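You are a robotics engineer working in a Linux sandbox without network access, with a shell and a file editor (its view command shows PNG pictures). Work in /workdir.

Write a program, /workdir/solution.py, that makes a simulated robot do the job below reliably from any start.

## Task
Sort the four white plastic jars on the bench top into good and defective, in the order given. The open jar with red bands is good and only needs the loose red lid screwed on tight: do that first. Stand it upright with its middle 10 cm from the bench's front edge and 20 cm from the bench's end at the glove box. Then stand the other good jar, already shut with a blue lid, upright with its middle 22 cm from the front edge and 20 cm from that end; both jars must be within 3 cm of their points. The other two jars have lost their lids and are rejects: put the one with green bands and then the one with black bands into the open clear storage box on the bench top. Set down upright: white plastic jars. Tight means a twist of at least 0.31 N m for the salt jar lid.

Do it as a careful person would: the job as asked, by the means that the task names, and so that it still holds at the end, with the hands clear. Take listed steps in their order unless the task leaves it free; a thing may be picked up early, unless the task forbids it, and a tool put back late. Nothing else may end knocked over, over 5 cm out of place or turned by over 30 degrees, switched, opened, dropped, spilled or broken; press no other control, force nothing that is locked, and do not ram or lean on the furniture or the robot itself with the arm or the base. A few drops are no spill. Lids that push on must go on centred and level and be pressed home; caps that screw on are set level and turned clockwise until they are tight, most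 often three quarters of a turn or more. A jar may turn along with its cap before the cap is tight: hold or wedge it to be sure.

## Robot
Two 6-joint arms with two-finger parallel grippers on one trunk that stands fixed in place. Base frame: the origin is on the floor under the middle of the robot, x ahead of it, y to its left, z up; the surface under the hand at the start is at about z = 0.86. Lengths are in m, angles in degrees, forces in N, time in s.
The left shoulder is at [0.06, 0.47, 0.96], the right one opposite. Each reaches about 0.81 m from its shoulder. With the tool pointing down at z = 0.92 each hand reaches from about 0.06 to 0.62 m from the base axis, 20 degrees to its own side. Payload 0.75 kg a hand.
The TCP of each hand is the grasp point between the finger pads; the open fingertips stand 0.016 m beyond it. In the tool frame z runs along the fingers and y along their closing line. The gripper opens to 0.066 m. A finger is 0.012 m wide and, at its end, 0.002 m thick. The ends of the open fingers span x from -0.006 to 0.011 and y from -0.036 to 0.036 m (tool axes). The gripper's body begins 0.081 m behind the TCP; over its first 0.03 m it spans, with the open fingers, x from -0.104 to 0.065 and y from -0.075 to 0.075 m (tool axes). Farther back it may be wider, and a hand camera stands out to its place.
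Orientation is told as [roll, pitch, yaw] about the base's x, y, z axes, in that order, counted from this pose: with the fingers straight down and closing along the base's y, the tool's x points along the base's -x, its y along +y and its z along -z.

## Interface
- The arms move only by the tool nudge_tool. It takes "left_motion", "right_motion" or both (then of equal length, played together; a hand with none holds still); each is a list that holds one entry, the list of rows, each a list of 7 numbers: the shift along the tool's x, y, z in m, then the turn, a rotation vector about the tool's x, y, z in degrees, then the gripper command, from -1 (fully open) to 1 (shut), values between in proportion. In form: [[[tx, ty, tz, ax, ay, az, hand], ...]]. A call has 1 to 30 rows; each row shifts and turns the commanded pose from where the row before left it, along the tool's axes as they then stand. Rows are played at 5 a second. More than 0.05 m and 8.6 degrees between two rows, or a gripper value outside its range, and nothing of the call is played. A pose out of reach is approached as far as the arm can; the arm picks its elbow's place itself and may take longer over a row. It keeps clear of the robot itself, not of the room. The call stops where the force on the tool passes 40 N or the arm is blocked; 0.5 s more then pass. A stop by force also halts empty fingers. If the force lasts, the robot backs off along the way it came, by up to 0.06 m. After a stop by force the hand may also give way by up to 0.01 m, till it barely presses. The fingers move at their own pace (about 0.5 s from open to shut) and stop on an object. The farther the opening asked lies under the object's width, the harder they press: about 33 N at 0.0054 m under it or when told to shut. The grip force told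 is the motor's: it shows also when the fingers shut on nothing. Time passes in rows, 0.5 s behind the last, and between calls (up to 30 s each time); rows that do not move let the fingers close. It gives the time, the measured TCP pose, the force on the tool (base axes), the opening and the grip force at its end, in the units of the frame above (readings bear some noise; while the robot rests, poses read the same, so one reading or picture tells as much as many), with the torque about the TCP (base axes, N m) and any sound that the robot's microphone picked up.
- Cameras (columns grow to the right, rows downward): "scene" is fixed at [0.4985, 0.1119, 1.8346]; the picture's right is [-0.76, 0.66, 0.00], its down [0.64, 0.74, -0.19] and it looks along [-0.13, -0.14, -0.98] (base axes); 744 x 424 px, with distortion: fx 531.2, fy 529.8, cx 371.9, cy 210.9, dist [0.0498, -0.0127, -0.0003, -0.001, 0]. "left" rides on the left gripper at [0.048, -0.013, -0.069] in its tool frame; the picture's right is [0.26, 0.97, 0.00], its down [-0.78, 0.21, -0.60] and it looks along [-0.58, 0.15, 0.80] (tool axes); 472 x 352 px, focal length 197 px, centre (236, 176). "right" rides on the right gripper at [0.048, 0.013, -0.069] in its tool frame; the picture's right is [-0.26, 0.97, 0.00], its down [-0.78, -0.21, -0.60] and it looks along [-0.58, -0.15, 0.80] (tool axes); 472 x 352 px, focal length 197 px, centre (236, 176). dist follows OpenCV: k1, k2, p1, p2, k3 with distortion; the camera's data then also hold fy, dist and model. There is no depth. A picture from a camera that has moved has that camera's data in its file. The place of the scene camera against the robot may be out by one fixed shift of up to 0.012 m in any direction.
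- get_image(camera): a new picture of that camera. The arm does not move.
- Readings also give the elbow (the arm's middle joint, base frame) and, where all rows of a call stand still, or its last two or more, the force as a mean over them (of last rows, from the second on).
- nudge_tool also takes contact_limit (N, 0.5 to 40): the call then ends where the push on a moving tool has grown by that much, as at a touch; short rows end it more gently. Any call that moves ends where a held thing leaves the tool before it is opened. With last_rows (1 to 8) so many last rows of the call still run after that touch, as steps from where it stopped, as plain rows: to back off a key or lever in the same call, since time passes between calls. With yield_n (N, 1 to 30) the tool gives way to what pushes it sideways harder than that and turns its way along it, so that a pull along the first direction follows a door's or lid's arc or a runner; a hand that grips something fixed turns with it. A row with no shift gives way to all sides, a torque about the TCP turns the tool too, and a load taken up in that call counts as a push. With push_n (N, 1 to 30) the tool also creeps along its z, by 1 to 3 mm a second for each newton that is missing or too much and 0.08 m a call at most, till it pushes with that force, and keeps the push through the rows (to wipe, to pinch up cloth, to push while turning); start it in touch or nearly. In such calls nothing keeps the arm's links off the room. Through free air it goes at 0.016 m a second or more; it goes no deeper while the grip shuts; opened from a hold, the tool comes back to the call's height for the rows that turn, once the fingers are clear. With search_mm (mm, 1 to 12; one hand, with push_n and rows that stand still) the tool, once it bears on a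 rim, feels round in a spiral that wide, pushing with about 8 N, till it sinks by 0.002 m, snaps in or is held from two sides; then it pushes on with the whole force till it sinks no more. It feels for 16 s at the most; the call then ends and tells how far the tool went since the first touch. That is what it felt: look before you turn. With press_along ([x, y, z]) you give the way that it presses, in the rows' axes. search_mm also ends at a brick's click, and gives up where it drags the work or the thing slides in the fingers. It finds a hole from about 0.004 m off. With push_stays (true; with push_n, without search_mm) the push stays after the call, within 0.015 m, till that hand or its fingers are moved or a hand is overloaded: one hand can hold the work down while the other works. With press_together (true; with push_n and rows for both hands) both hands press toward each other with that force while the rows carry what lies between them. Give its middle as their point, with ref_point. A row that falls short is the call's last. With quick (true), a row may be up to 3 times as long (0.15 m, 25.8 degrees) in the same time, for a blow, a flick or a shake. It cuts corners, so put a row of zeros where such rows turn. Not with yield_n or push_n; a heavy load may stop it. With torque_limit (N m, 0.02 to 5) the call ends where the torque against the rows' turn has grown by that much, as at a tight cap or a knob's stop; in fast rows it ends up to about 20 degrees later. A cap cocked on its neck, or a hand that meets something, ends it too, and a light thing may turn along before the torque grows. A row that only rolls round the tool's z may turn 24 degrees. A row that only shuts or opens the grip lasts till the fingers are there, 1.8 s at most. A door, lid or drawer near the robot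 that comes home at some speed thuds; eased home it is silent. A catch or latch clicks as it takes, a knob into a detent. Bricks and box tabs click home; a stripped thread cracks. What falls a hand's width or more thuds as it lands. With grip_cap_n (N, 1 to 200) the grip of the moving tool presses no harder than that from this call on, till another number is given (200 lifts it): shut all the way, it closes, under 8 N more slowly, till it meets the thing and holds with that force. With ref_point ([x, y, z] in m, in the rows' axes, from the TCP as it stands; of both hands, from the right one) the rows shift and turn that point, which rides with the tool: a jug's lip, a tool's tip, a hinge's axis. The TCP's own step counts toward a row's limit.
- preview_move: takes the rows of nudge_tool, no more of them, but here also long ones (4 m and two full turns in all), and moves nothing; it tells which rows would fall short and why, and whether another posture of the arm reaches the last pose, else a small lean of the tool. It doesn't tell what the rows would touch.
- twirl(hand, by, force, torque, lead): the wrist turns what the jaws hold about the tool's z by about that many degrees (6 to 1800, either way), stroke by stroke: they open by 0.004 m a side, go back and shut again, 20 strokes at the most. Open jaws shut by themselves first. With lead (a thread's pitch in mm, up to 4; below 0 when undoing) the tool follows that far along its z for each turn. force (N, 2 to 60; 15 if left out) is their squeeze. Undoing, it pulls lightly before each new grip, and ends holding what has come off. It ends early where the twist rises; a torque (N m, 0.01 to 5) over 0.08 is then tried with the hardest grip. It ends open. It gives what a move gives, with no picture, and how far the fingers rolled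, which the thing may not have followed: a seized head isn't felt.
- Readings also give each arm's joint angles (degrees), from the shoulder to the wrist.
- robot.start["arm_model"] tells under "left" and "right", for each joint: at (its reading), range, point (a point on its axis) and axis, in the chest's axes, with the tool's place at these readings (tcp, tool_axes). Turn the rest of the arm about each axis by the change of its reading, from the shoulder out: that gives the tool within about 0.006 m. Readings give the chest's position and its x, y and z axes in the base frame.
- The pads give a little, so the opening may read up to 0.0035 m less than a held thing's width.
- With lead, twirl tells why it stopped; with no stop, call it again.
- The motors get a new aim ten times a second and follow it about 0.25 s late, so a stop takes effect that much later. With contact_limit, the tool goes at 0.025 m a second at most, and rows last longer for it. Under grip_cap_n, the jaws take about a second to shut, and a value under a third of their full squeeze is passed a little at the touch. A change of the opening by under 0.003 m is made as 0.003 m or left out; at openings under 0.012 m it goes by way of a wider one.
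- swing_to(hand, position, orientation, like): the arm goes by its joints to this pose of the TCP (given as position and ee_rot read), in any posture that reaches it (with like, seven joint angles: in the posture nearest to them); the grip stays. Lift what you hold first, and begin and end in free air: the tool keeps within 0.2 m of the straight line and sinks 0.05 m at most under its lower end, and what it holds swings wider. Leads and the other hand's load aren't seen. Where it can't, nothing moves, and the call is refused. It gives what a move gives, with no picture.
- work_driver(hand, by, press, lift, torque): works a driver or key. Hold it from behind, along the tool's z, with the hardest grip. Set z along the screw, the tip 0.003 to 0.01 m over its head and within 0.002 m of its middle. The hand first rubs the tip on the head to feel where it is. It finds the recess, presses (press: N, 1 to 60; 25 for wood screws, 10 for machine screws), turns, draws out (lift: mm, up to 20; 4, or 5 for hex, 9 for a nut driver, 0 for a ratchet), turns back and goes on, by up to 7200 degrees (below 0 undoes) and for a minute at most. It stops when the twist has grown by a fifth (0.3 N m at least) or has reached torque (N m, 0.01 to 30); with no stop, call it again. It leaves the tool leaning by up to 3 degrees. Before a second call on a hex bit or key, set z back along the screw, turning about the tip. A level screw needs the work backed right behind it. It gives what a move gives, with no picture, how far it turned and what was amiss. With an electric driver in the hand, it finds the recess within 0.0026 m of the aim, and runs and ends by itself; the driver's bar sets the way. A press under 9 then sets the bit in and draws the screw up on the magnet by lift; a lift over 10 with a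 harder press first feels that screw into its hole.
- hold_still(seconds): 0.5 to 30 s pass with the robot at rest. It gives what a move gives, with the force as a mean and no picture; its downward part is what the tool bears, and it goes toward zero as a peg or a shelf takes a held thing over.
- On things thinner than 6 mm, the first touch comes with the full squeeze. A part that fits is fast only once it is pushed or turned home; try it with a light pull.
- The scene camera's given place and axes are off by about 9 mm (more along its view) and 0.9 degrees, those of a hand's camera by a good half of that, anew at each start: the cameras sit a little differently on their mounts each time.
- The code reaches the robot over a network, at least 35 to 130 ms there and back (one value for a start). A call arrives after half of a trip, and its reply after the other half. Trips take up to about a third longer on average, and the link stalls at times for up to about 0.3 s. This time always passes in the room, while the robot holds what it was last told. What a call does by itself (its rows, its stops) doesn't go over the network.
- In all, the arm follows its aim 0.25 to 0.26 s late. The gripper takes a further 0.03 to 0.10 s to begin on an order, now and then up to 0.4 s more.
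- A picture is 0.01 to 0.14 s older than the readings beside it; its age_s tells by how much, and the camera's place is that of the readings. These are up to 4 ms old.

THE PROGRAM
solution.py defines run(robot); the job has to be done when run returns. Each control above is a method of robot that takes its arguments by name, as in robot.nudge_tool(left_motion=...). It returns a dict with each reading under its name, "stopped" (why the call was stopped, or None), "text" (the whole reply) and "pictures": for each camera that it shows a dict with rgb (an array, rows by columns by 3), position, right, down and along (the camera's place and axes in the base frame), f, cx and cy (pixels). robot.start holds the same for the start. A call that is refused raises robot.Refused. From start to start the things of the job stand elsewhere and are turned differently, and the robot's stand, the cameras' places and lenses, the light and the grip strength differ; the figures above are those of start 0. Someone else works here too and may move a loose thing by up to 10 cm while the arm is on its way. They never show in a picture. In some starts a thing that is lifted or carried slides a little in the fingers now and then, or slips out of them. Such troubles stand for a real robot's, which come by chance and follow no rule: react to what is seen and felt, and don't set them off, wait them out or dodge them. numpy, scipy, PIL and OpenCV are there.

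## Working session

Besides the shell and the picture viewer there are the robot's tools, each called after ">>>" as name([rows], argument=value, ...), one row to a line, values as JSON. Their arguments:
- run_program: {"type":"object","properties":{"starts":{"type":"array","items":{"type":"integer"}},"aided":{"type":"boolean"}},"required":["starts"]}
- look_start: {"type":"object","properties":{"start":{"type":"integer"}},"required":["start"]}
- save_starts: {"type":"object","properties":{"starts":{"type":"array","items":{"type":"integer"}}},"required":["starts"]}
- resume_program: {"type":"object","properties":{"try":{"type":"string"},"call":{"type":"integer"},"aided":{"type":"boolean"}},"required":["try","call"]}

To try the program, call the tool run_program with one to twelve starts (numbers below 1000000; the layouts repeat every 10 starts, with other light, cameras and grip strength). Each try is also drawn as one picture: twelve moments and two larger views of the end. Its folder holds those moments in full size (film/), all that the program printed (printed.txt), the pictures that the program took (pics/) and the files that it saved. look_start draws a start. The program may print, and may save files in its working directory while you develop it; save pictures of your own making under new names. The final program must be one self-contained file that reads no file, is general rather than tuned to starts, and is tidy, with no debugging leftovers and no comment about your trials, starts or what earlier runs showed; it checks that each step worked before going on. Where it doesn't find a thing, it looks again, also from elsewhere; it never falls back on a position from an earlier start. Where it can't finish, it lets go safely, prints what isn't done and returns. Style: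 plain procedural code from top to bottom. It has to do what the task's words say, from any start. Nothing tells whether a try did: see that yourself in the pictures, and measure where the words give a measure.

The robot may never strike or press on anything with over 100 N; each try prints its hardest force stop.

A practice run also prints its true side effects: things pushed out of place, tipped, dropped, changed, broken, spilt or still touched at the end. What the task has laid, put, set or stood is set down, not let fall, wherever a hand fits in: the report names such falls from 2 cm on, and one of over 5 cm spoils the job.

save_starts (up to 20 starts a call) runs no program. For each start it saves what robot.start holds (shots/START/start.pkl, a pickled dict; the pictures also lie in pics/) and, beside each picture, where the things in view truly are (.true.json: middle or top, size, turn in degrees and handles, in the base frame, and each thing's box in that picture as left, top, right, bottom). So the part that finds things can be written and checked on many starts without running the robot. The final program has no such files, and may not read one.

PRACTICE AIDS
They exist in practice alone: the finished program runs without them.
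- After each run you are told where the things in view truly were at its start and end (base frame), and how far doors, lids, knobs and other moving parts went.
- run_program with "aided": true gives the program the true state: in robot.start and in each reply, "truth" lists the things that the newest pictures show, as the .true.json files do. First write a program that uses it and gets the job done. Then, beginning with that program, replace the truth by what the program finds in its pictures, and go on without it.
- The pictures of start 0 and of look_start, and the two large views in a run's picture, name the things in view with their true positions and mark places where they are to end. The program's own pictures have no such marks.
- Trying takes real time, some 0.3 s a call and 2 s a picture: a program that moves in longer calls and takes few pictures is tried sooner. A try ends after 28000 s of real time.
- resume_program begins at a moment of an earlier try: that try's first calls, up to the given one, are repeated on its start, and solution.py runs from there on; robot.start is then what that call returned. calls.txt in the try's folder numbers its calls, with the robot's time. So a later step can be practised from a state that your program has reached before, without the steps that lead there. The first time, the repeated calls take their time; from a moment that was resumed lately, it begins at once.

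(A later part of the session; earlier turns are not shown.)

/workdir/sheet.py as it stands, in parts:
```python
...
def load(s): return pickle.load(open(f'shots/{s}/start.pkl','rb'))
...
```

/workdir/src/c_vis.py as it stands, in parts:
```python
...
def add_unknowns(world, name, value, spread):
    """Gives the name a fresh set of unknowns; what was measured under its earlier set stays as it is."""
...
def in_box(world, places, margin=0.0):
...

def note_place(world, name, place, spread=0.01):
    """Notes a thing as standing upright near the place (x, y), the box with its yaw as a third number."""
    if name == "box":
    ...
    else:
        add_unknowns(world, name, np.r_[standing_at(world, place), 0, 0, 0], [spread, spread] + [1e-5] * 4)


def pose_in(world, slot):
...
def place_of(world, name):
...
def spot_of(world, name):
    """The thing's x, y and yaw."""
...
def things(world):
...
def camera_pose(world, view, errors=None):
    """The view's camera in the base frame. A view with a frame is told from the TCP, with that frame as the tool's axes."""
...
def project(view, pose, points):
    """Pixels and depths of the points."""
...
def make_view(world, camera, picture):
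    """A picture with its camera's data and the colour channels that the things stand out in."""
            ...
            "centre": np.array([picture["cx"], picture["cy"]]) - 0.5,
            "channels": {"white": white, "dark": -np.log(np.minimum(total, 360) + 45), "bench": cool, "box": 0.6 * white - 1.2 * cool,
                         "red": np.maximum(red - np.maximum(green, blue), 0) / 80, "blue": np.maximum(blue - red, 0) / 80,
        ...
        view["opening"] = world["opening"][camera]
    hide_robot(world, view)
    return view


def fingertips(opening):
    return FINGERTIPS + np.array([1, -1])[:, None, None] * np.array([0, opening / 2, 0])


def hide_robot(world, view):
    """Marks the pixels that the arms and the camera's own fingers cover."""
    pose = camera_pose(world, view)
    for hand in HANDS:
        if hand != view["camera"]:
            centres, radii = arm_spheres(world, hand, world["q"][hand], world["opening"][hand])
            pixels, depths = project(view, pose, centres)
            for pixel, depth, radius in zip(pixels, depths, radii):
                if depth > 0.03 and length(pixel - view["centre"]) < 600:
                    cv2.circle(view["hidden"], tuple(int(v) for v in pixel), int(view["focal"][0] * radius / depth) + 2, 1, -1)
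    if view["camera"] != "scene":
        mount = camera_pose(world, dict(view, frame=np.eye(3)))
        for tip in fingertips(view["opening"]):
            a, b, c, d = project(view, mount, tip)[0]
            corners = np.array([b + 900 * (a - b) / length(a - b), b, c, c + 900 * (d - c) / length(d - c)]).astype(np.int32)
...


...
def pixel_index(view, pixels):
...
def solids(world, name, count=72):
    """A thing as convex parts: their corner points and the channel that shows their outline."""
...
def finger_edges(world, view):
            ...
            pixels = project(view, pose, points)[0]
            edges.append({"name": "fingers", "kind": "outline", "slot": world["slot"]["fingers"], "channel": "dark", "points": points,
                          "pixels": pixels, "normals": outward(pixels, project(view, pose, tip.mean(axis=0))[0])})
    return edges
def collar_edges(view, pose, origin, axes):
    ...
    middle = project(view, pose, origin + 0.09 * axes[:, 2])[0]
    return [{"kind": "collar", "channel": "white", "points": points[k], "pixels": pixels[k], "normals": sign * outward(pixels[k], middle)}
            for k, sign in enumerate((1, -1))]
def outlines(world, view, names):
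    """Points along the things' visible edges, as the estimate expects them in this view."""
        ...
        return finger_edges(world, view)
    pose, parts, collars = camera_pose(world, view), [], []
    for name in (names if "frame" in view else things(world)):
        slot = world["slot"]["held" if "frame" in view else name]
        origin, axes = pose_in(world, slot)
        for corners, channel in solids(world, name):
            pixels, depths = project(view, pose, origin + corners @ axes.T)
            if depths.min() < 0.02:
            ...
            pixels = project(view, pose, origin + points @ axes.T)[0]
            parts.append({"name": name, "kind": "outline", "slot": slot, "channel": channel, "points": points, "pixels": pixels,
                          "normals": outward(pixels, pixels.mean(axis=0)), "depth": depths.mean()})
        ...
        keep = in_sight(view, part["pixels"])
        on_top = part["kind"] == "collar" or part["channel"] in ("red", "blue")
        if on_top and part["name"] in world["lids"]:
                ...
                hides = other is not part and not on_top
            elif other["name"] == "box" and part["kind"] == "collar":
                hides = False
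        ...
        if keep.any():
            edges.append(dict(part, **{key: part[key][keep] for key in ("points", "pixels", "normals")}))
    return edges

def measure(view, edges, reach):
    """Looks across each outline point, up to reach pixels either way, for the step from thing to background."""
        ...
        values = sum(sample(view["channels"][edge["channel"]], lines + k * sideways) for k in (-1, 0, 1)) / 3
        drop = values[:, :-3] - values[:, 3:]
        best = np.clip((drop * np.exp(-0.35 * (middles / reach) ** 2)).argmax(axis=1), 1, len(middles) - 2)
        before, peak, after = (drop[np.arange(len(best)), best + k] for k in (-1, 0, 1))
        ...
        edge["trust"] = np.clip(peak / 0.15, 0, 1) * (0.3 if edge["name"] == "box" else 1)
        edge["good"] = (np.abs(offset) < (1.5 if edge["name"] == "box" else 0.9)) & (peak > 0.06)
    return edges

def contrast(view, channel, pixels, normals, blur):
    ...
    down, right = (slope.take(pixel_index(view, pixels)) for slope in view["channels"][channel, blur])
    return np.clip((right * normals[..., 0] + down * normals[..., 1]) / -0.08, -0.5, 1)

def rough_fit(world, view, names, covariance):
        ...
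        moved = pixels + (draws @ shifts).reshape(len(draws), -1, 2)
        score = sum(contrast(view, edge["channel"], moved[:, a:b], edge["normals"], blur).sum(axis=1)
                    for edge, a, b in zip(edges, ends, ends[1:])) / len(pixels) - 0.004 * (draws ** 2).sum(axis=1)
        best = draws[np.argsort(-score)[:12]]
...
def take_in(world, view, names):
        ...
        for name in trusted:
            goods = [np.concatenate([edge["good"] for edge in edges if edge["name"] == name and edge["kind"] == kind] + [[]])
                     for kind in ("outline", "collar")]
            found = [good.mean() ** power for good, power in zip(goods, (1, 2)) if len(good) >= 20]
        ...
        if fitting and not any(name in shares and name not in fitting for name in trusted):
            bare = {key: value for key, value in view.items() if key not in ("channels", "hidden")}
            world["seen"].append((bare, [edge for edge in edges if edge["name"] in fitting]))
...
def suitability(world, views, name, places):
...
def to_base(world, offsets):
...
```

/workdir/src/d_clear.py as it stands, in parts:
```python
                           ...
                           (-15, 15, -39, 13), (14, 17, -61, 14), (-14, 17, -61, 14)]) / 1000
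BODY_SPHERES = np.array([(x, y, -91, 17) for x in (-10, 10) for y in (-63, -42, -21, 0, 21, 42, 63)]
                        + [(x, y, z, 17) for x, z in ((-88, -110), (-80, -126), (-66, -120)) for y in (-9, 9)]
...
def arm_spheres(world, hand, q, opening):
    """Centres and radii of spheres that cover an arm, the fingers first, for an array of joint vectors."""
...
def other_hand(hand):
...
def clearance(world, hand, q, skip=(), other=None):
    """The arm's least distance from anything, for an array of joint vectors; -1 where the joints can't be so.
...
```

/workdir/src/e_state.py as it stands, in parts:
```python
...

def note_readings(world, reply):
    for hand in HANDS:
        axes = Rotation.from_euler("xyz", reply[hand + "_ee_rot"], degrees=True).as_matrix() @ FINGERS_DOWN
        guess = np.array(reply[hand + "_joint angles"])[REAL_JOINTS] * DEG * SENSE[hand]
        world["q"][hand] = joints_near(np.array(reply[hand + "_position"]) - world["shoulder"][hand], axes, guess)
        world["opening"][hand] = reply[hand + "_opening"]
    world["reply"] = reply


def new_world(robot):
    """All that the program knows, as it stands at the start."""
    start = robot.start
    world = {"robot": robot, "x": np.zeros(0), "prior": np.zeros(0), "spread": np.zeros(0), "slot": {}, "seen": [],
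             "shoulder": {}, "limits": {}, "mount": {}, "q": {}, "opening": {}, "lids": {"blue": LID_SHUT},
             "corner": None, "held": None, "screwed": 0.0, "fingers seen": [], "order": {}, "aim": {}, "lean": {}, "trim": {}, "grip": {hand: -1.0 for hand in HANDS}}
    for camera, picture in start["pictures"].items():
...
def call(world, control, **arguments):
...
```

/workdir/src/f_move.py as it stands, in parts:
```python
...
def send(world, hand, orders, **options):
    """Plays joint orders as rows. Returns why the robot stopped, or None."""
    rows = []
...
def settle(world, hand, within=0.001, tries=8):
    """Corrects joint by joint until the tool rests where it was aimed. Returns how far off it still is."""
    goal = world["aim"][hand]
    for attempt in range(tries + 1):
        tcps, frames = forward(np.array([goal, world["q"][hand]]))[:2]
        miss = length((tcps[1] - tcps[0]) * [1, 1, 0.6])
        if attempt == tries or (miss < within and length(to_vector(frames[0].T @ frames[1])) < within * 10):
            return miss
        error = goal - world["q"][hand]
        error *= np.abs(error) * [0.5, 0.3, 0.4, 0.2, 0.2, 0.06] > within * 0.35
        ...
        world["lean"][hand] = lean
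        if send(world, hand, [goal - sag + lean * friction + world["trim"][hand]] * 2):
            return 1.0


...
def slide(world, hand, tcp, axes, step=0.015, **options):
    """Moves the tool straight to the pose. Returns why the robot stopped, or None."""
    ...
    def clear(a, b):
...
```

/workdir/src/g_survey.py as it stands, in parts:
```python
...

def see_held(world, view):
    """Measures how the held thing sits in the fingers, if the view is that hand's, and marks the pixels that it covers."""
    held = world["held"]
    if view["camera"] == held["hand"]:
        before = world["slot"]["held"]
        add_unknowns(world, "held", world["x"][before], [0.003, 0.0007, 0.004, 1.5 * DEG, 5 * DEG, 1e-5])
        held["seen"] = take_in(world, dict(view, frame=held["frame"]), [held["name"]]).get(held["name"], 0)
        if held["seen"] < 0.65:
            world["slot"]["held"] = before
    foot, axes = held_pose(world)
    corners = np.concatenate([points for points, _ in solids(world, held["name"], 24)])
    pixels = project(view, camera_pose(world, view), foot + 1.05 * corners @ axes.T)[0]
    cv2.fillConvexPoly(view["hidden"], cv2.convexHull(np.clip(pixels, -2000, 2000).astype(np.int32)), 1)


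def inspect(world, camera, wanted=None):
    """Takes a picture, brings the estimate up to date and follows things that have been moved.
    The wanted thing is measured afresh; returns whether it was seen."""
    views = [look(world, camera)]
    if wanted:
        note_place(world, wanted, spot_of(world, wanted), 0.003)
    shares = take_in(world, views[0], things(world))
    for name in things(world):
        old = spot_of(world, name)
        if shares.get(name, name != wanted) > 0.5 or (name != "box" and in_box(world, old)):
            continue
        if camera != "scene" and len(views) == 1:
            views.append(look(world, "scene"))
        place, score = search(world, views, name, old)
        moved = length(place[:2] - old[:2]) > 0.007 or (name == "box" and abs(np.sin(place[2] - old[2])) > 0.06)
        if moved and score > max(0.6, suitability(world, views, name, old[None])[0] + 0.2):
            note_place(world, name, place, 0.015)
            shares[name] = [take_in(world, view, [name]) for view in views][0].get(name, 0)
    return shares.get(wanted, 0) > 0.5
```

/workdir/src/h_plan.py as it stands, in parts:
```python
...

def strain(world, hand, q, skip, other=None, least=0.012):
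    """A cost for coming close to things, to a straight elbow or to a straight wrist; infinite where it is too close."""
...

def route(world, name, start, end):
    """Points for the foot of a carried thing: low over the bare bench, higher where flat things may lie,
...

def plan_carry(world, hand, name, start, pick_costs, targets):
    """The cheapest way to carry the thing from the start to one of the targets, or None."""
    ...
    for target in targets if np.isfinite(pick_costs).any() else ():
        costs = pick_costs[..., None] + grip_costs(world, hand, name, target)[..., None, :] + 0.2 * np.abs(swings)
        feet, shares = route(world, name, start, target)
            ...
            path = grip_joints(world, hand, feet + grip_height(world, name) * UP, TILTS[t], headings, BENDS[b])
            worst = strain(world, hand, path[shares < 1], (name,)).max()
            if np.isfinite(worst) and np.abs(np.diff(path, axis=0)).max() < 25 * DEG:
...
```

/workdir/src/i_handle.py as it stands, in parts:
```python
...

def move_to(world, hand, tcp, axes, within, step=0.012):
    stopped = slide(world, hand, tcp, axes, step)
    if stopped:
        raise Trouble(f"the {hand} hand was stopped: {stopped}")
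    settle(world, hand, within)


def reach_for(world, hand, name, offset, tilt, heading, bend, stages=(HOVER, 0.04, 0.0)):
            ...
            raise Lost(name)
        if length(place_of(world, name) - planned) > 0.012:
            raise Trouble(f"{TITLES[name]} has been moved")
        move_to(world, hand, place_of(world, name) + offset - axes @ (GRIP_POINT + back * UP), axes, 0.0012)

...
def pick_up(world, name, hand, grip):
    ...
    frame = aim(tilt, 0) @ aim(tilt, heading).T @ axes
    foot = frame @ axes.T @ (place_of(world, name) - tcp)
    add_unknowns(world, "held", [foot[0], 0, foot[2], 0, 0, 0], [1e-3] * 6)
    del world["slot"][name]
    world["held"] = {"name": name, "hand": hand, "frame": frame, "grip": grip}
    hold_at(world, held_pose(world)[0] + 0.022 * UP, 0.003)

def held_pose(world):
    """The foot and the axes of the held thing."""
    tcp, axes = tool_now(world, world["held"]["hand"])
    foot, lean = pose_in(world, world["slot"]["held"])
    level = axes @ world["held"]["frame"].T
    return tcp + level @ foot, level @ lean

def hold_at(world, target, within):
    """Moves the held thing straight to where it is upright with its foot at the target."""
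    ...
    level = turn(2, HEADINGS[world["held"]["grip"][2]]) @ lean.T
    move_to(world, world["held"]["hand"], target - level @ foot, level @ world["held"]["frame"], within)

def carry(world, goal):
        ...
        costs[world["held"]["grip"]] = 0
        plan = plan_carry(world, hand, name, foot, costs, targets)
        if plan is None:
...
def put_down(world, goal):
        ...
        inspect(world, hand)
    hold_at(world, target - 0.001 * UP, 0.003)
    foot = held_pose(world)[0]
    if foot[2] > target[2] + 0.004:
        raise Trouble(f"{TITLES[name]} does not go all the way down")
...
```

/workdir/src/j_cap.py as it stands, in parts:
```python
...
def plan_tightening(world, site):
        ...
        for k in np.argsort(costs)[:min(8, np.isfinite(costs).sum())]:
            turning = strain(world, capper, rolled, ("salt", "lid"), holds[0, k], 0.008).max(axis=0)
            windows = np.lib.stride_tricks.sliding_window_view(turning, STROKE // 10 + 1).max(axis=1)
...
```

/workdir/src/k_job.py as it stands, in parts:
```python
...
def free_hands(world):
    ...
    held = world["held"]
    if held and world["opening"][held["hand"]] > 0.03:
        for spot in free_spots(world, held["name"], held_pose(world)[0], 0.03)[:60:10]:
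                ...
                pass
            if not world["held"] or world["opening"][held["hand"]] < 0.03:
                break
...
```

```bash
cd /workdir && python3 - <<'E'
def sub(p,old,new,n=1):
    s=open(p).read(); assert s.count(old)>=1,(p,old); 
    if n==1: assert s.count(old)==1,(p,old,s.count(old))
    open(p,'w').write(s.replace(old,new))
V='src/c_vis.py'
# pale background
sub(V,'''"channels": {"white": white, "dark"''','''"channels": {"white": white, "collar": white, "dark"''')
sub(V,'''    hide_robot(world, view)
    return view

''','''    hide_robot(world, view)
    mark_pale(world, view)
    return view


def cover(mask, pixels):
    cv2.fillConvexPoly(mask, cv2.convexHull(np.clip(pixels, -2000, 2000).astype(np.int32)), 1)


def mark_pale(world, view):
    """Marks where a white jar may be darker than what lies behind it: in front of the box, and of what is beyond the bench."""
    pose = camera_pose(world, view)
    pixels = np.stack(np.meshgrid(*map(np.arange, view["size"])), axis=-1)
    rays = ((pixels - view["centre"]) / view["focal"]) @ pose[1].T[:2] + pose[1][:, 2]
    view["pale"] = (-rays[..., 2] < 0.3 * length(rays[..., :2])).astype(np.uint8)
    if "box" in world["slot"]:
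        origin, axes = pose_in(world, world["slot"]["box"])
        pixels, depths = project(view, pose, origin + solids(world, "box")[0][0] @ axes.T)
        if (depths > 0.01).sum() > 2:
            cover(view["pale"], pixels[depths > 0.01])

''')
sub(V,'''        if hand != view["camera"]:
            centres, radii = arm_spheres(world, hand, world["q"][hand], world["opening"][hand])
            pixels, depths = project(view, pose, centres)
            for pixel, depth, radius in zip(pixels, depths, radii):
                if depth > 0.03 and length(pixel - view["centre"]) < 600:
                    cv2.circle(view["hidden"], tuple(int(v) for v in pixel), int(view["focal"][0] * radius / depth) + 2, 1, -1)
''','''        centres, radii = arm_spheres(world, hand, world["q"][hand], world["opening"][hand])
        if hand == view["camera"]:
            centres, radii = centres[FINGER_ROOTS], radii[FINGER_ROOTS]
        pixels, depths = project(view, pose, centres)
        for pixel, depth, radius in zip(pixels, depths, radii):
            if depth > 0.03 and length(pixel - view["centre"]) < 600:
                cv2.circle(view["hidden"], tuple(int(v) for v in pixel), int(view["focal"][0] * radius / depth) + 2, 1, -1)
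''')
sub('src/d_clear.py','BODY_SPHERES = np','FINGER_ROOTS = [5, 7, 13, 15]\nBODY_SPHERES = np')
sub(V,'''{"kind": "collar", "channel": "white", "points"''','''{"channel": "collar", "points"''')
sub(V,'"name": "fingers", "kind": "outline", "slot"','"name": "fingers", "slot"')
sub(V,'''"channel": "dark", "points": points,
''','''"channel": "dark", "points": points, "depth": 1.0,
''')
sub(V,'"name": name, "kind": "outline", "slot"','"name": name, "slot"')
sub(V,'''on_top = part["kind"] == "collar" or part["channel"] in ("red", "blue")''','''on_top = part["channel"] in ("collar", "red", "blue")''')
sub(V,'''part["kind"] == "collar":''','''part["channel"] == "collar":''')
sub(V,'''edge["kind"] == kind] + [[]])
                     for kind in ("outline", "collar")]''','''(edge["channel"] == "collar") == collar] + [[]])
                     for collar in (False, True)]''')
sub(V,'''    pose, parts, collars = camera_pose(world, view), [], []
''','''    pose, parts, collars = camera_pose(world, view), [], []
    pivot = view.get("pivot", 0) * UP
''')
sub(V,'''        origin, axes = pose_in(world, slot)
        for corners, channel in solids(world, name):''','''        origin, axes = pose_in(world, slot)
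        origin = origin - axes @ pivot
        for corners, channel in solids(world, name):''')
sub(V,'''edges.append(dict(part, **{key: part[key][keep] for key in ("points", "pixels", "normals")}))''','''edges.append(dict(part, points=part["points"][keep] - pivot, pixels=part["pixels"][keep], normals=part["normals"][keep]))''')
sub(V,'''        drop = values[:, :-3] - values[:, 3:]
''','''        drop = either_way(view, edge["channel"], edge["pixels"][:, None], values[:, :-3] - values[:, 3:])
''')
sub(V,'''        edge["good"] = (np.abs(offset) < (1.5 if edge["name"] == "box" else 0.9)) & (peak > 0.06)
''','''        slack = 1.5 if edge["name"] == "box" else np.clip(0.0006 * view["focal"][0] / edge["depth"], 0.9, 1.5)
        edge["good"] = (np.abs(offset) < slack) & (peak > 0.06)
''')
sub(V,'''def measure(view, edges, reach):''','''def either_way(view, channel, pixels, drop):
    """Before a pale background, a white outline may also be a step up."""
    if channel != "white":
        return drop
    return np.maximum(drop, -0.7 * drop, where=view["pale"].take(pixel_index(view, pixels)) > 0, out=drop)


def measure(view, edges, reach):''')
sub(V,'''    return np.clip((right * normals[..., 0] + down * normals[..., 1]) / -0.08, -0.5, 1)''','''    return np.clip(either_way(view, channel, pixels, (right * normals[..., 0] + down * normals[..., 1]) / -0.08), -0.5, 1)''')
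sub(V,'''edge["normals"], blur).sum(axis=1)
''','''edge["normals"], blur).sum(axis=1) * (3 if edge["channel"] == "collar" else 1)
''')
sub(V,'''if key not in ("channels", "hidden")}''','''if key not in ("channels", "hidden", "pale")}''')
sub(V,'''def note_place(world, name, place, spread=0.01):
    """Notes a thing as standing upright near the place (x, y), the box with its yaw as a third number."""''','''def note_place(world, name, place, spread=0.01, gripped=False):
    """Notes a thing as standing upright near the place (x, y), the box with its yaw as a third number.
    A gripped jar may lean a little."""''')
sub(V,'''[spread, spread] + [1e-5] * 4)''','''np.r_[spread, spread, 1e-5 + gripped * np.array([0.001, 0.03, 0.03, 0])])''')

G='src/g_survey.py'
s=open(G).read()
s=s[:s.index('def see_held(')]+'''def see_held(world, view):
    """Measures how the held thing sits in the fingers, if the view is that hand's, and marks the pixels that it covers."""
    held = world["held"]
    if view["camera"] == held["hand"]:
        before = world["slot"]["held"]
        add_unknowns(world, "held", world["x"][before], [0.003, 0.0007, 0.004, 1.5 * DEG, 7 * DEG, 1e-5])
        held["seen"] = take_in(world, dict(view, frame=held["frame"], pivot=held["height"]), [held["name"]]).get(held["name"], 0)
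        if held["seen"] < 0.6:
            world["slot"]["held"] = before
    foot, axes = held_pose(world)
    corners = np.concatenate([points for points, _ in solids(world, held["name"], 24)])
    cover(view["hidden"], project(view, camera_pose(world, view), foot + 1.05 * corners @ axes.T)[0])


def follow_up(world, views, name):
    """Looks around the old place of a thing that does not fit the first view. Returns whether that view shows it after all."""
    old, before = spot_of(world, name), world["slot"][name]
    place, score = search(world, views, name, old)
    stayed = suitability(world, views, name, old[None])[0]
    moved = length(place[:2] - old[:2]) > 0.015 and score > stayed + 0.2
    for view in views if score > 0.55 else ():
        if moved or view["camera"] != "scene":
            note_place(world, name, place, 0.006)
            if take_in(world, view, [name]).get(name, 0) > 0.7:
                return view is views[0]
    world["slot"][name] = before
    return not moved and suitability(world, views[:1], name, old[None])[0] > 0.6


def inspect(world, camera, wanted=None):
    """Takes a picture, brings the estimate up to date and follows things that have been moved.
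    The wanted thing is measured afresh; returns whether it was seen."""
    views = [look(world, camera)]
    if wanted:
        note_place(world, wanted, spot_of(world, wanted), 0.003, gripped=not world["held"] and max(world["grip"].values()) > 0)
    shares = take_in(world, views[0], things(world))
    seen = shares.get(wanted, 0) > 0.5
    for name in things(world):
        put_away = name != "box" and in_box(world, place_of(world, name))
        if (name == wanted and not seen) or (shares.get(name, 1) <= 0.5 and not put_away):
            if camera != "scene" and len(views) == 1:
                views.append(look(world, "scene"))
            seen |= follow_up(world, views, name) and name == wanted
    return seen


'''
open(G,'w').write(s)

E_='src/e_state.py'
sub(E_,'''    note_readings(world, reply)
    return reply


def look(world, camera):
''','''    note_readings(world, reply)
    world["at rest"] = control == "hold_still"
    if world["held"] and world["opening"][world["held"]["hand"]] < 0.035:
        name, world["held"] = world["held"]["name"], None
        print(f"{TITLES[name].capitalize()} has slipped out of the fingers.")
        raise Lost(name)
    return reply


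def look(world, camera):
    """A new view. Pictures trail the readings, so the arms come to rest first."""
    if not world["at rest"]:
        call(world, "hold_still", seconds=0.5)
''')
sub(E_,'"held": None, "screwed"','"held": None, "at rest": True, "screwed"')

P='src/h_plan.py'
s=open(P).read()
old=s[s.index('def strain('):s.index('def route(')]
new='''def strain(world, hand, q, skip, margin=1.0, other=None):
    """A cost for coming close to things, to a straight elbow or to a straight wrist; infinite within the margin."""
    gap = clearance(world, hand, q, skip, home(other_hand(hand)) if other is None else other)
    elbow, wrist = q[..., 2], np.abs(q[..., 4])
    cost = np.maximum(0.03 - gap, 0) * 60 + np.maximum(62 * DEG - elbow, 0) * 5 + np.maximum(40 * DEG - wrist, 0) * 2
    allowed = (gap > 0.012 * margin) & (wrist > 15 * DEG * margin) & (elbow > (20 + 20 * margin) * DEG)
    return np.where(allowed, cost + 0.1 * np.abs(q[..., 3]) + 0.05 * np.abs(q[..., 5]), np.inf)


def grip_costs(world, hand, name, foot, margin=1.0):
    """The cost of gripping the thing at this place, for each tilt, bend of the wrist and heading."""
    tilt, bend, heading = np.meshgrid(TILTS, BENDS, HEADINGS, indexing="ij")
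    point = foot + grip_height(world, name) * UP
    q = np.array([grip_joints(world, hand, point + lift * UP, tilt, heading, bend, back)
                  for lift, back in ((0, 0), (0, HOVER / 2), (0, HOVER), (0.125 if in_box(world, foot) else 0.03, 0))])
    skip = (name, "salt") if foot[2] > BENCH_Z + 0.05 else (name,)
    return strain(world, hand, q, skip, margin).max(axis=0) + (1.5 if name == "lid" else 0.4) * tilt


'''
s=s.replace(old,new); open(P,'w').write(s)
sub(P,'def plan_carry(world, hand, name, start, pick_costs, targets):','def plan_carry(world, hand, name, start, pick_costs, targets, margin=1.0):')
sub(P,'grip_costs(world, hand, name, target)[','grip_costs(world, hand, name, target, margin)[')
sub(P,'path[shares < 1], (name,))','path[shares < 1], (name,), margin)')
sub('src/j_cap.py','("salt", "lid"), holds[0, k], 0.008)','("salt", "lid"), 0.7, holds[0, k])')

F='src/f_move.py'
sub(F,'''Returns how far off it still is."""''','''Returns why the robot stopped, or None."""''')
sub(F,'''    for attempt in range(tries + 1):
        tcps, frames = forward(np.array([goal, world["q"][hand]]))[:2]
        miss = length((tcps[1] - tcps[0]) * [1, 1, 0.6])
        if attempt == tries or (miss < within and length(to_vector(frames[0].T @ frames[1])) < within * 10):
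            return miss
''','''    for attempt in range(tries):
        tcps, frames = forward(np.array([goal, world["q"][hand]]))[:2]
        miss = max(length((tcps[1] - tcps[0]) * [1, 1, 0.6]), length(to_vector(frames[0].T @ frames[1])) / 10)
        if miss < within * (1 + attempt / 10):
            break
''')
sub(F,'''        if send(world, hand, [goal - sag + lean * friction + world["trim"][hand]] * 2):
            return 1.0
''','''        stopped = send(world, hand, [goal - sag + lean * friction + world["trim"][hand]] * 2)
        if stopped:
            return stopped
    return None
''')

H='src/i_handle.py'
sub(H,'''def move_to(world, hand, tcp, axes, within, step=0.012):
    stopped = slide(world, hand, tcp, axes, step)
    if stopped:
        raise Trouble(f"the {hand} hand was stopped: {stopped}")
    settle(world, hand, within)
''','''def move_to(world, hand, tcp, axes, within, tries=8):
    stopped = slide(world, hand, tcp, axes, 0.012) or settle(world, hand, within, tries)
    if stopped:
        raise Trouble(f"the {hand} hand was stopped: {stopped}")
''')
sub(H,'''        move_to(world, hand, place_of(world, name) + offset - axes''','''        foot, lean = pose_in(world, world["slot"][name])
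        move_to(world, hand, foot + lean @ offset - axes''')
sub(H,'''    foot = frame @ axes.T @ (place_of(world, name) - tcp)
    add_unknowns(world, "held", [foot[0], 0, foot[2], 0, 0, 0], [1e-3] * 6)
''','''    height = grip_height(world, name)
    point = frame @ axes.T @ (place_of(world, name) + height * UP - tcp)
    add_unknowns(world, "held", [point[0], 0, point[2], 0, 0, 0], [1e-3] * 6)
''')
sub(H,'''"frame": frame, "grip": grip}''','''"frame": frame, "grip": grip, "height": height}''')
sub(H,'''def held_pose(world):
    """The foot and the axes of the held thing."""
    tcp, axes = tool_now(world, world["held"]["hand"])
    foot, lean = pose_in(world, world["slot"]["held"])
''','''def in_hand(world):
    """The held thing's foot and axes, counted from the TCP in axes that were level when it was gripped."""
    point, lean = pose_in(world, world["slot"]["held"])
    return point - world["held"]["height"] * lean[:, 2], lean


def held_pose(world):
    """The held thing's foot and axes in the base frame."""
    tcp, axes = tool_now(world, world["held"]["hand"])
    foot, lean = in_hand(world)
''')
sub(H,'''def hold_at(world, target, within):''','''def hold_at(world, target, within, tries=8):''')
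sub(H,'''    foot, lean = pose_in(world, world["slot"]["held"])
    level = turn(2''','''    foot, lean = in_hand(world)
    level = turn(2''')
sub(H,'''level @ world["held"]["frame"], within)''','''level @ world["held"]["frame"], within, tries)''')
sub(H,'name, foot, costs, targets)','name, foot, costs, targets, 0.4)')
sub(H,'''    hold_at(world, target - 0.001 * UP, 0.003)
    foot = held_pose(world)[0]
    if foot[2] > target[2] + 0.004:''','''    hold_at(world, target - 0.001 * UP, 0.003, tries=1)
    foot = held_pose(world)[0]
    if foot[2] > target[2] + (0.004 if capping else 0.01):''')
K='src/k_job.py'
sub(K,'''    if held and world["opening"][held["hand"]] > 0.03:''','''    if held:''')
sub(K,'''            if not world["held"] or world["opening"][held["hand"]] < 0.03:''','''            if not world["held"]:''')
sub(K,'> 0.012:','> 0.015:',2)
E
cat > dbg.py <<'E'

# ---- dev only
import pickle,time
np.set_printoptions(precision=1,suppress=True,linewidth=200,floatmode='fixed',sign=' ')
NAMES={'salt jar':'salt','salt jar lid':'lid','alumina jar':'blue','zirconia jar':'green','carbon black jar':'black','top storage box':'box'}
LOG=open('dbg.txt','w'); TRUTH={}; SHOTS=[]; FORCES=[]; DUMPS=[]
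def say(*a): print(*a,file=LOG,flush=True)
def true_of(n): return '' if n not in TRUTH else 'TRUE %s yaw %.0f tilt %.1f'%(np.array(TRUTH[n]['centre'])*1e3,TRUTH[n]['yaw'],TRUTH[n]['tilt'])
def look(world,camera):
    if not world['at rest']: call(world,'hold_still',seconds=0.5)
    r=world['robot'].get_image(camera=camera); p=r['pictures'][camera]; TRUTH.clear()
    for t in r.get('truth') or []:
        if t['name'] in NAMES: TRUTH[NAMES[t['name']]]=t
    view=make_view(world,camera,p); view['rgb']=p['rgb']; world['pic']=p
    if world['held']:
        snap=bare(world); see_held(world,view); h=world['held']
        if camera==h['hand']:
            foot,ax=held_pose(world)
            say('   held',h['name'],'%.2f'%h['seen'],world['x'][world['slot']['held']]*([1e3]*3+[1/DEG]*3),'open %.1f'%(world['opening'][camera]*1e3),'mid',(foot+ax[:,2]*(.008 if h['name']=='lid' else .0465))*1e3,'tilt %.1f'%(np.arccos(ax[2,2])/DEG),true_of(h['name']))
            if h['seen']<0.72: keep(snap,camera,'held')
    return view
def bare(world):
    w=dict(world); w.pop('robot'); w['reply']={a:b for a,b in w['reply'].items() if a not in('truth','pictures')}; return pickle.dumps(w)
def keep(snap,camera,what):
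    if len(DUMPS)<12: DUMPS.append(1); pickle.dump((snap,camera,what),open('f%03d.pkl'%len(SHOTS),'wb'))
_take_in=take_in
def take_in(world,view,names):
    snap=bare(world) if world.get('wanted') in names and 'frame' not in view and len(names)>1 else None
    rgb=view.pop('rgb'); sh=_take_in(world,view,names); view['rgb']=rgb
    if world['corner'] is not None and names!=['fingers'] and (len(names)>1 or 'frame' in view or world['reply']['clock']>45):
        im=cv2.resize(rgb[:,:,::-1],None,fx=1.5,fy=1.5,interpolation=cv2.INTER_CUBIC)
        for e in measure(view,outlines(world,view,names),2):
            for p,g in zip(e['pixels'],e['good']): cv2.circle(im,tuple(((p+.5)*1.5-.5).round().astype(int).tolist()),1,(0,255,0) if g else (255,0,255),-1)
        SHOTS.append(1); cv2.imwrite('v%03d.jpg'%len(SHOTS),im); say('  v%03d'%len(SHOTS),'%.1fs'%world['reply']['clock'],view['camera'],'held' if 'frame' in view else '',{k:round(float(x),2) for k,x in sh.items()})
    if snap and sh.get(world['wanted'],0)<0.62: keep(snap,view['camera'],world['wanted'])
    return sh
_inspect=inspect
def inspect(world,camera,wanted=None):
    world['wanted']=wanted; p0=wanted and place_of(world,wanted); r=_inspect(world,camera,wanted); world['wanted']=None
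    if wanted: say('   wanted',wanted,r,place_of(world,wanted)*1e3,'change',(place_of(world,wanted)-p0)*1e3,world['x'][world['slot'][wanted][3:5]]/DEG,true_of(wanted))
    return r
_settle=settle
def settle(world,hand,within=0.001,tries=8):
    def err(): return (true_tool(world,hand,world['q'][hand])[0]-true_tool(world,hand,world['aim'][hand])[0])*1e3
    e0=err(); t0=world['reply']['clock']; m=_settle(world,hand,within,tries); say('  settle',hand,e0,'->',err(),'%.1fs'%(world['reply']['clock']-t0),(world['q'][hand]-world['aim'][hand])/DEG); return m
def state(world,tag):
    r=world['reply']; out=[tag,'%.1fs'%r['clock'],(r.get('stopped') or '')[:70]]
    for h in HANDS:
        if np.abs(world['q'][h]-home(h)).max()>6*DEG: out+=[h[0],tool_now(world,h)[0]*1e3,'q3 %.0f q6 %.0f'%(world['q'][h][2]/DEG,world['q'][h][5]/DEG),'F',np.array(r[h+'_force']),'T',np.array(r[h+'_ft_torque'])*100,'o %.1f g %.0f'%(r[h+'_opening']*1e3,r[h+'_grasp_force'])]
    say(*out)
def traced(f):
    def g(world,*a,**k):
        say('>',f.__name__,'%.1fs'%world['reply']['clock'],[x*1e3 if isinstance(x,np.ndarray) else x for x in a if not isinstance(x,(dict,list))] if f.__name__!='pick_up' else (a[0],a[1],round(TILTS[a[2][0]]/DEG),int(BENDS[a[2][1]]),round(HEADINGS[a[2][2]]/DEG)))
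        try: return f(world,*a,**k)
        except Exception as e:
            state(world,'!! '+f.__name__+' '+repr(e)[:90])
            if 'no way' in repr(e) or 'no free' in repr(e): keep(bare(world),None,'plan')
            raise
    return g
for n in 'pick_up put_down tighten survey free_hands back_off'.split(): globals()[n]=traced(globals()[n])
_search=search
def search(world,views,name,near=None):
    r=_search(world,views,name,near)
    if near is not None: say('   search',name,'old %.2f new %.2f'%(suitability(world,views,name,near[None])[0],r[1]),near[:2]*1e3,r[0][:2]*1e3,'MOVED?' if length(near[:2]-r[0][:2])>.015 and r[1]>.55 else '')
    return r
_play=play
def play(world,hand,rows,**k):
    r=_play(world,hand,rows,**k); say('    play',len(rows),'q6 %.0f z %.1f Tz %.2f open %.1f'%(world['q'][hand][5]/DEG,tool_now(world,hand)[0][2]*1e3,r[hand+'_ft_torque'][2],r[hand+'_opening']*1e3),(r['stopped'] or '')[:60]); return r
_note=note_readings
def note_readings(world,r):
    _note(world,r); FORCES.extend((world['q'][h][2]/DEG,length(np.array(r[h+'_force']))) for h in HANDS)
    if r.get('stopped') and 'torque grew' not in r['stopped']: state(world,'STOP')
    for l in r.get('text','').split('\n'):
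        if 'sound' in l or 'heard' in l: say('   SOUND',l)
_run=run
def run(robot):
    global new_world
    kept=[]; _nw=new_world
    def new_world(r): kept.append(_nw(r)); return kept[0]
    try: _run(robot)
    finally: say('END',{n:place_of(kept[0],n)*1e3 for n in things(kept[0])},'screwed %.0f'%kept[0]['screwed']); open('end.pkl','wb').write(bare(kept[0])); np.save('forces.npy',FORCES)
E
cat > t7.py <<'E'
exec(open('off.py').read())
def show(p,t0): print('      ',p['hand'],'tilt %d bend %d head %d->%d'%(round(TILTS[p['pick'][0]]/DEG),BENDS[p['pick'][1]],round(HEADINGS[p['pick'][2]]/DEG),round(HEADINGS[p['put'][2]]/DEG)),'cost %.2f'%p['cost'],p['target']*1e3,'q3 %.0f'%(p['path'][:,2].min()/DEG),'gap %.0f'%(clearance(w,p['hand'],p['path'],(n,),home(other_hand(p['hand']))).min()*1e3),'half' if 'halfway' in p else '','%.1fs'%(time.time()-t0))
for s in map(int,sys.argv[1:]):
    w=pickle.load(open(f'tmp/w{s}.pkl','rb')); w['lids']={'blue':LID_SHUT}; print(s)
    p=plan_tightening(w,place_of(w,'salt')); print('   tighten',p and (p['holder'],round(p['cost'],2)))
    w['slot'].pop('lid')
    for n in JARS:
        for k in range(3):
            tg=targets_for(w,n,np.r_[to_base(w,[.1 if n=='salt' else .22,-.2]),BENCH_Z] if n in('salt','blue') else 'box')
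            t0=time.time()
            try: p=plan_next_move(w,n,tg)
            except Trouble as e: print('   FAIL',e); break
            print('  ',n,end=''); show(p,t0); note_place(w,n,p['target'])
            if 'halfway' not in p: break
E
bash build.sh dbg.py; ls tmp/w*.pkl; (python3 t7.py 0 1 2 3 4 > tmp/o1.txt &  python3 t7.py 15 6 7 8 9 > tmp/o2.txt; wait); cat tmp/o1.txt tmp/o2.txt
```

```text
tmp/w0.pkl
tmp/w1.pkl
tmp/w15.pkl
tmp/w16.pkl
tmp/w2.pkl
tmp/w3.pkl
tmp/w4.pkl
tmp/w6.pkl
tmp/w7.pkl
tmp/w8.pkl
tmp/w9.pkl
0
   tighten ('right', np.float64(2.21))
   salt       left tilt 15 bend 1 head -40->-40 cost 0.26 [ 390.1  243.1  860.0] q3 79 gap 100  0.2s
   blue       left tilt 45 bend 1 head -20->30 cost 1.81 [ 510.1  242.1  860.0] q3 59 gap 29  0.1s
   green       right tilt 45 bend 1 head 40->60 cost 3.48 [ 475.8 -264.7  865.0] q3 52 gap 39  0.9s
   black       right tilt 15 bend 1 head 40->20 cost 0.69 [ 453.4 -353.1  865.0] q3 60 gap 39  0.6s
1
   tighten ('right', np.float64(2.09))
   salt       left tilt 0 bend 1 head -40->-40 cost 0.06 [ 330.0  348.0  860.0] q3 76 gap 100  0.2s
   blue       left tilt 30 bend 1 head -40->-40 cost 0.77 [ 450.0  348.0  860.0] q3 60 gap 28  0.1s
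   green       right tilt 30 bend 1 head 40->30 cost 1.10 [ 324.0 -253.5  865.0] q3 63 gap 37  1.1s
   black       right tilt 0 bend 1 head 70->70 cost 0.56 [ 361.0 -335.6  865.0] q3 67 gap 32  0.6s
2
   tighten None
   salt       left tilt 30 bend 1 head -60->-60 cost 0.58 [ 380.2  240.2  860.0] q3 81 gap 89  0.2s
   blue       left tilt 72 bend 1 head -20->60 cost 3.38 [ 500.2  238.1  860.0] q3 65 gap 23  0.1s
   green       right tilt 30 bend 1 head 40->40 cost 0.97 [ 412.0 -362.8  865.0] q3 72 gap 37  0.9s
   black       right tilt 0 bend 1 head 30->30 cost 0.24 [ 395.4 -456.2  865.0] q3 72 gap 46  0.6s
3
   tighten ('right', np.float64(2.12))
   salt       left tilt 0 bend 1 head -40->-40 cost 0.03 [ 388.6  299.1  860.0] q3 71 gap 93  0.2s
   blue       left tilt 30 bend 1 head -40->-40 cost 0.82 [ 508.6  298.1  860.0] q3 59 gap 45  0.1s
   green       right tilt 45 bend 1 head 70->110 cost 2.76 [ 441.4 -284.8  865.0] q3 64 gap 20  1.0s
   black       right tilt 15 bend 1 head 80->80 cost 0.76 [ 356.1 -313.6  865.0] q3 78 gap 47  0.5s
4
   tighten ('right', np.float64(2.16))
   salt       left tilt 15 bend 1 head -50->-50 cost 0.25 [ 328.0  244.0  860.0] q3 77 gap 100  0.2s
   blue       left tilt 45 bend 1 head -20->30 cost 1.57 [ 448.0  244.0  860.0] q3 65 gap 38  0.1s
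   green       right tilt 30 bend 1 head 30->30 cost 0.84 [ 373.4 -398.2  865.0] q3 74 gap 44  1.1s
   black       right tilt 0 bend 1 head 10->0 cost 0.28 [ 308.1 -334.4  865.0] q3 78 gap 33  0.6s
15
   tighten ('right', np.float64(1.94))
   salt       left tilt 15 bend 1 head -40->-40 cost 0.24 [ 334.0  252.0  860.0] q3 80 gap 100  0.2s
   blue       left tilt 60 bend 1 head 0->70 cost 2.53 [ 454.0  252.0  860.0] q3 65 gap 27  0.1s
   green       right tilt 45 bend 1 head 50->90 cost 2.46 [ 395.9 -233.7  865.0] q3 63 gap 36  1.0s
   black       right tilt 15 bend 1 head 40->-20 cost 0.60 [ 375.8 -355.8  865.0] q3 71 gap 33  0.8s
6
   tighten None
   salt       left tilt 45 bend 1 head -30->10 cost 1.30 [ 476.0  250.0  860.0] q3 67 gap 101  0.1s
   blue       right tilt 72 bend 1 head 10->10 cost 3.01 [ 456.0   50.0  860.0] q3 57 gap 59 half 0.6s
   blue       left tilt 30 bend 1 head -40->-30 cost 0.51 [ 596.0  250.0  860.0] q3 73 gap 48  0.1s
   green       right tilt 45 bend 1 head 20->60 cost 3.40 [ 547.8 -358.7  865.0] q3 53 gap 40  0.9s
   black       right tilt 15 bend 1 head -40->-50 cost 0.53 [ 471.4 -456.0  865.0] q3 71 gap 54  0.7s
7
   tighten ('right', np.float64(3.39))
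   salt       left tilt 0 bend 1 head -30->-30 cost 0.03 [ 329.1  349.1  860.0] q3 74 gap 35  0.2s
   blue       left tilt 72 bend 1 head 0->80 cost 3.20 [ 449.0  348.1  860.0] q3 83 gap 20  0.1s
   green       left tilt 45 bend 1 head -30->-20 cost 2.39 [ 286.6   69.5  860.0] q3 52 gap 29 half 5.5s
   green       right tilt 30 bend 1 head 60->60 cost 0.63 [ 469.6 -150.5  865.0] q3 70 gap 36  1.0s
   black       right tilt 30 bend 1 head 50->70 cost 1.68 [ 378.3 -148.2  865.0] q3 59 gap 39  0.6s
8
   tighten ('right', np.float64(3.41))
   salt       left tilt 0 bend 1 head -30->-30 cost 0.02 [ 336.0  350.0  860.0] q3 80 gap 46  0.2s
   blue       left tilt 72 bend 1 head 30->80 cost 1.90 [ 456.0  350.0  860.0] q3 65 gap 38  0.1s
   green       left tilt 72 bend -1 head -50->-40 cost 3.35 [ 316.0   70.0  860.0] q3 65 gap 32 half 6.5s
   green       right tilt 30 bend 1 head 40->20 cost 1.20 [ 377.5 -196.0  865.0] q3 65 gap 38  1.0s
   black       right tilt 30 bend 1 head 50->0 cost 1.27 [ 357.4 -285.0  865.0] q3 63 gap 36  0.5s
9
   tighten ('right', np.float64(1.84))
   salt       left tilt 0 bend 1 head -40->-40 cost 0.04 [ 327.0  346.9  860.0] q3 81 gap 78  0.2s
   blue       left tilt 30 bend 1 head -20->-50 cost 0.82 [ 447.0  347.9  860.0] q3 64 gap 37  0.1s
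   green       right tilt 30 bend 1 head 40->80 cost 2.34 [ 408.9 -176.7  865.0] q3 51 gap 23  1.0s
   black       right tilt 15 bend 1 head 70->70 cost 0.62 [ 323.0 -207.4  865.0] q3 73 gap 44  0.6s
```

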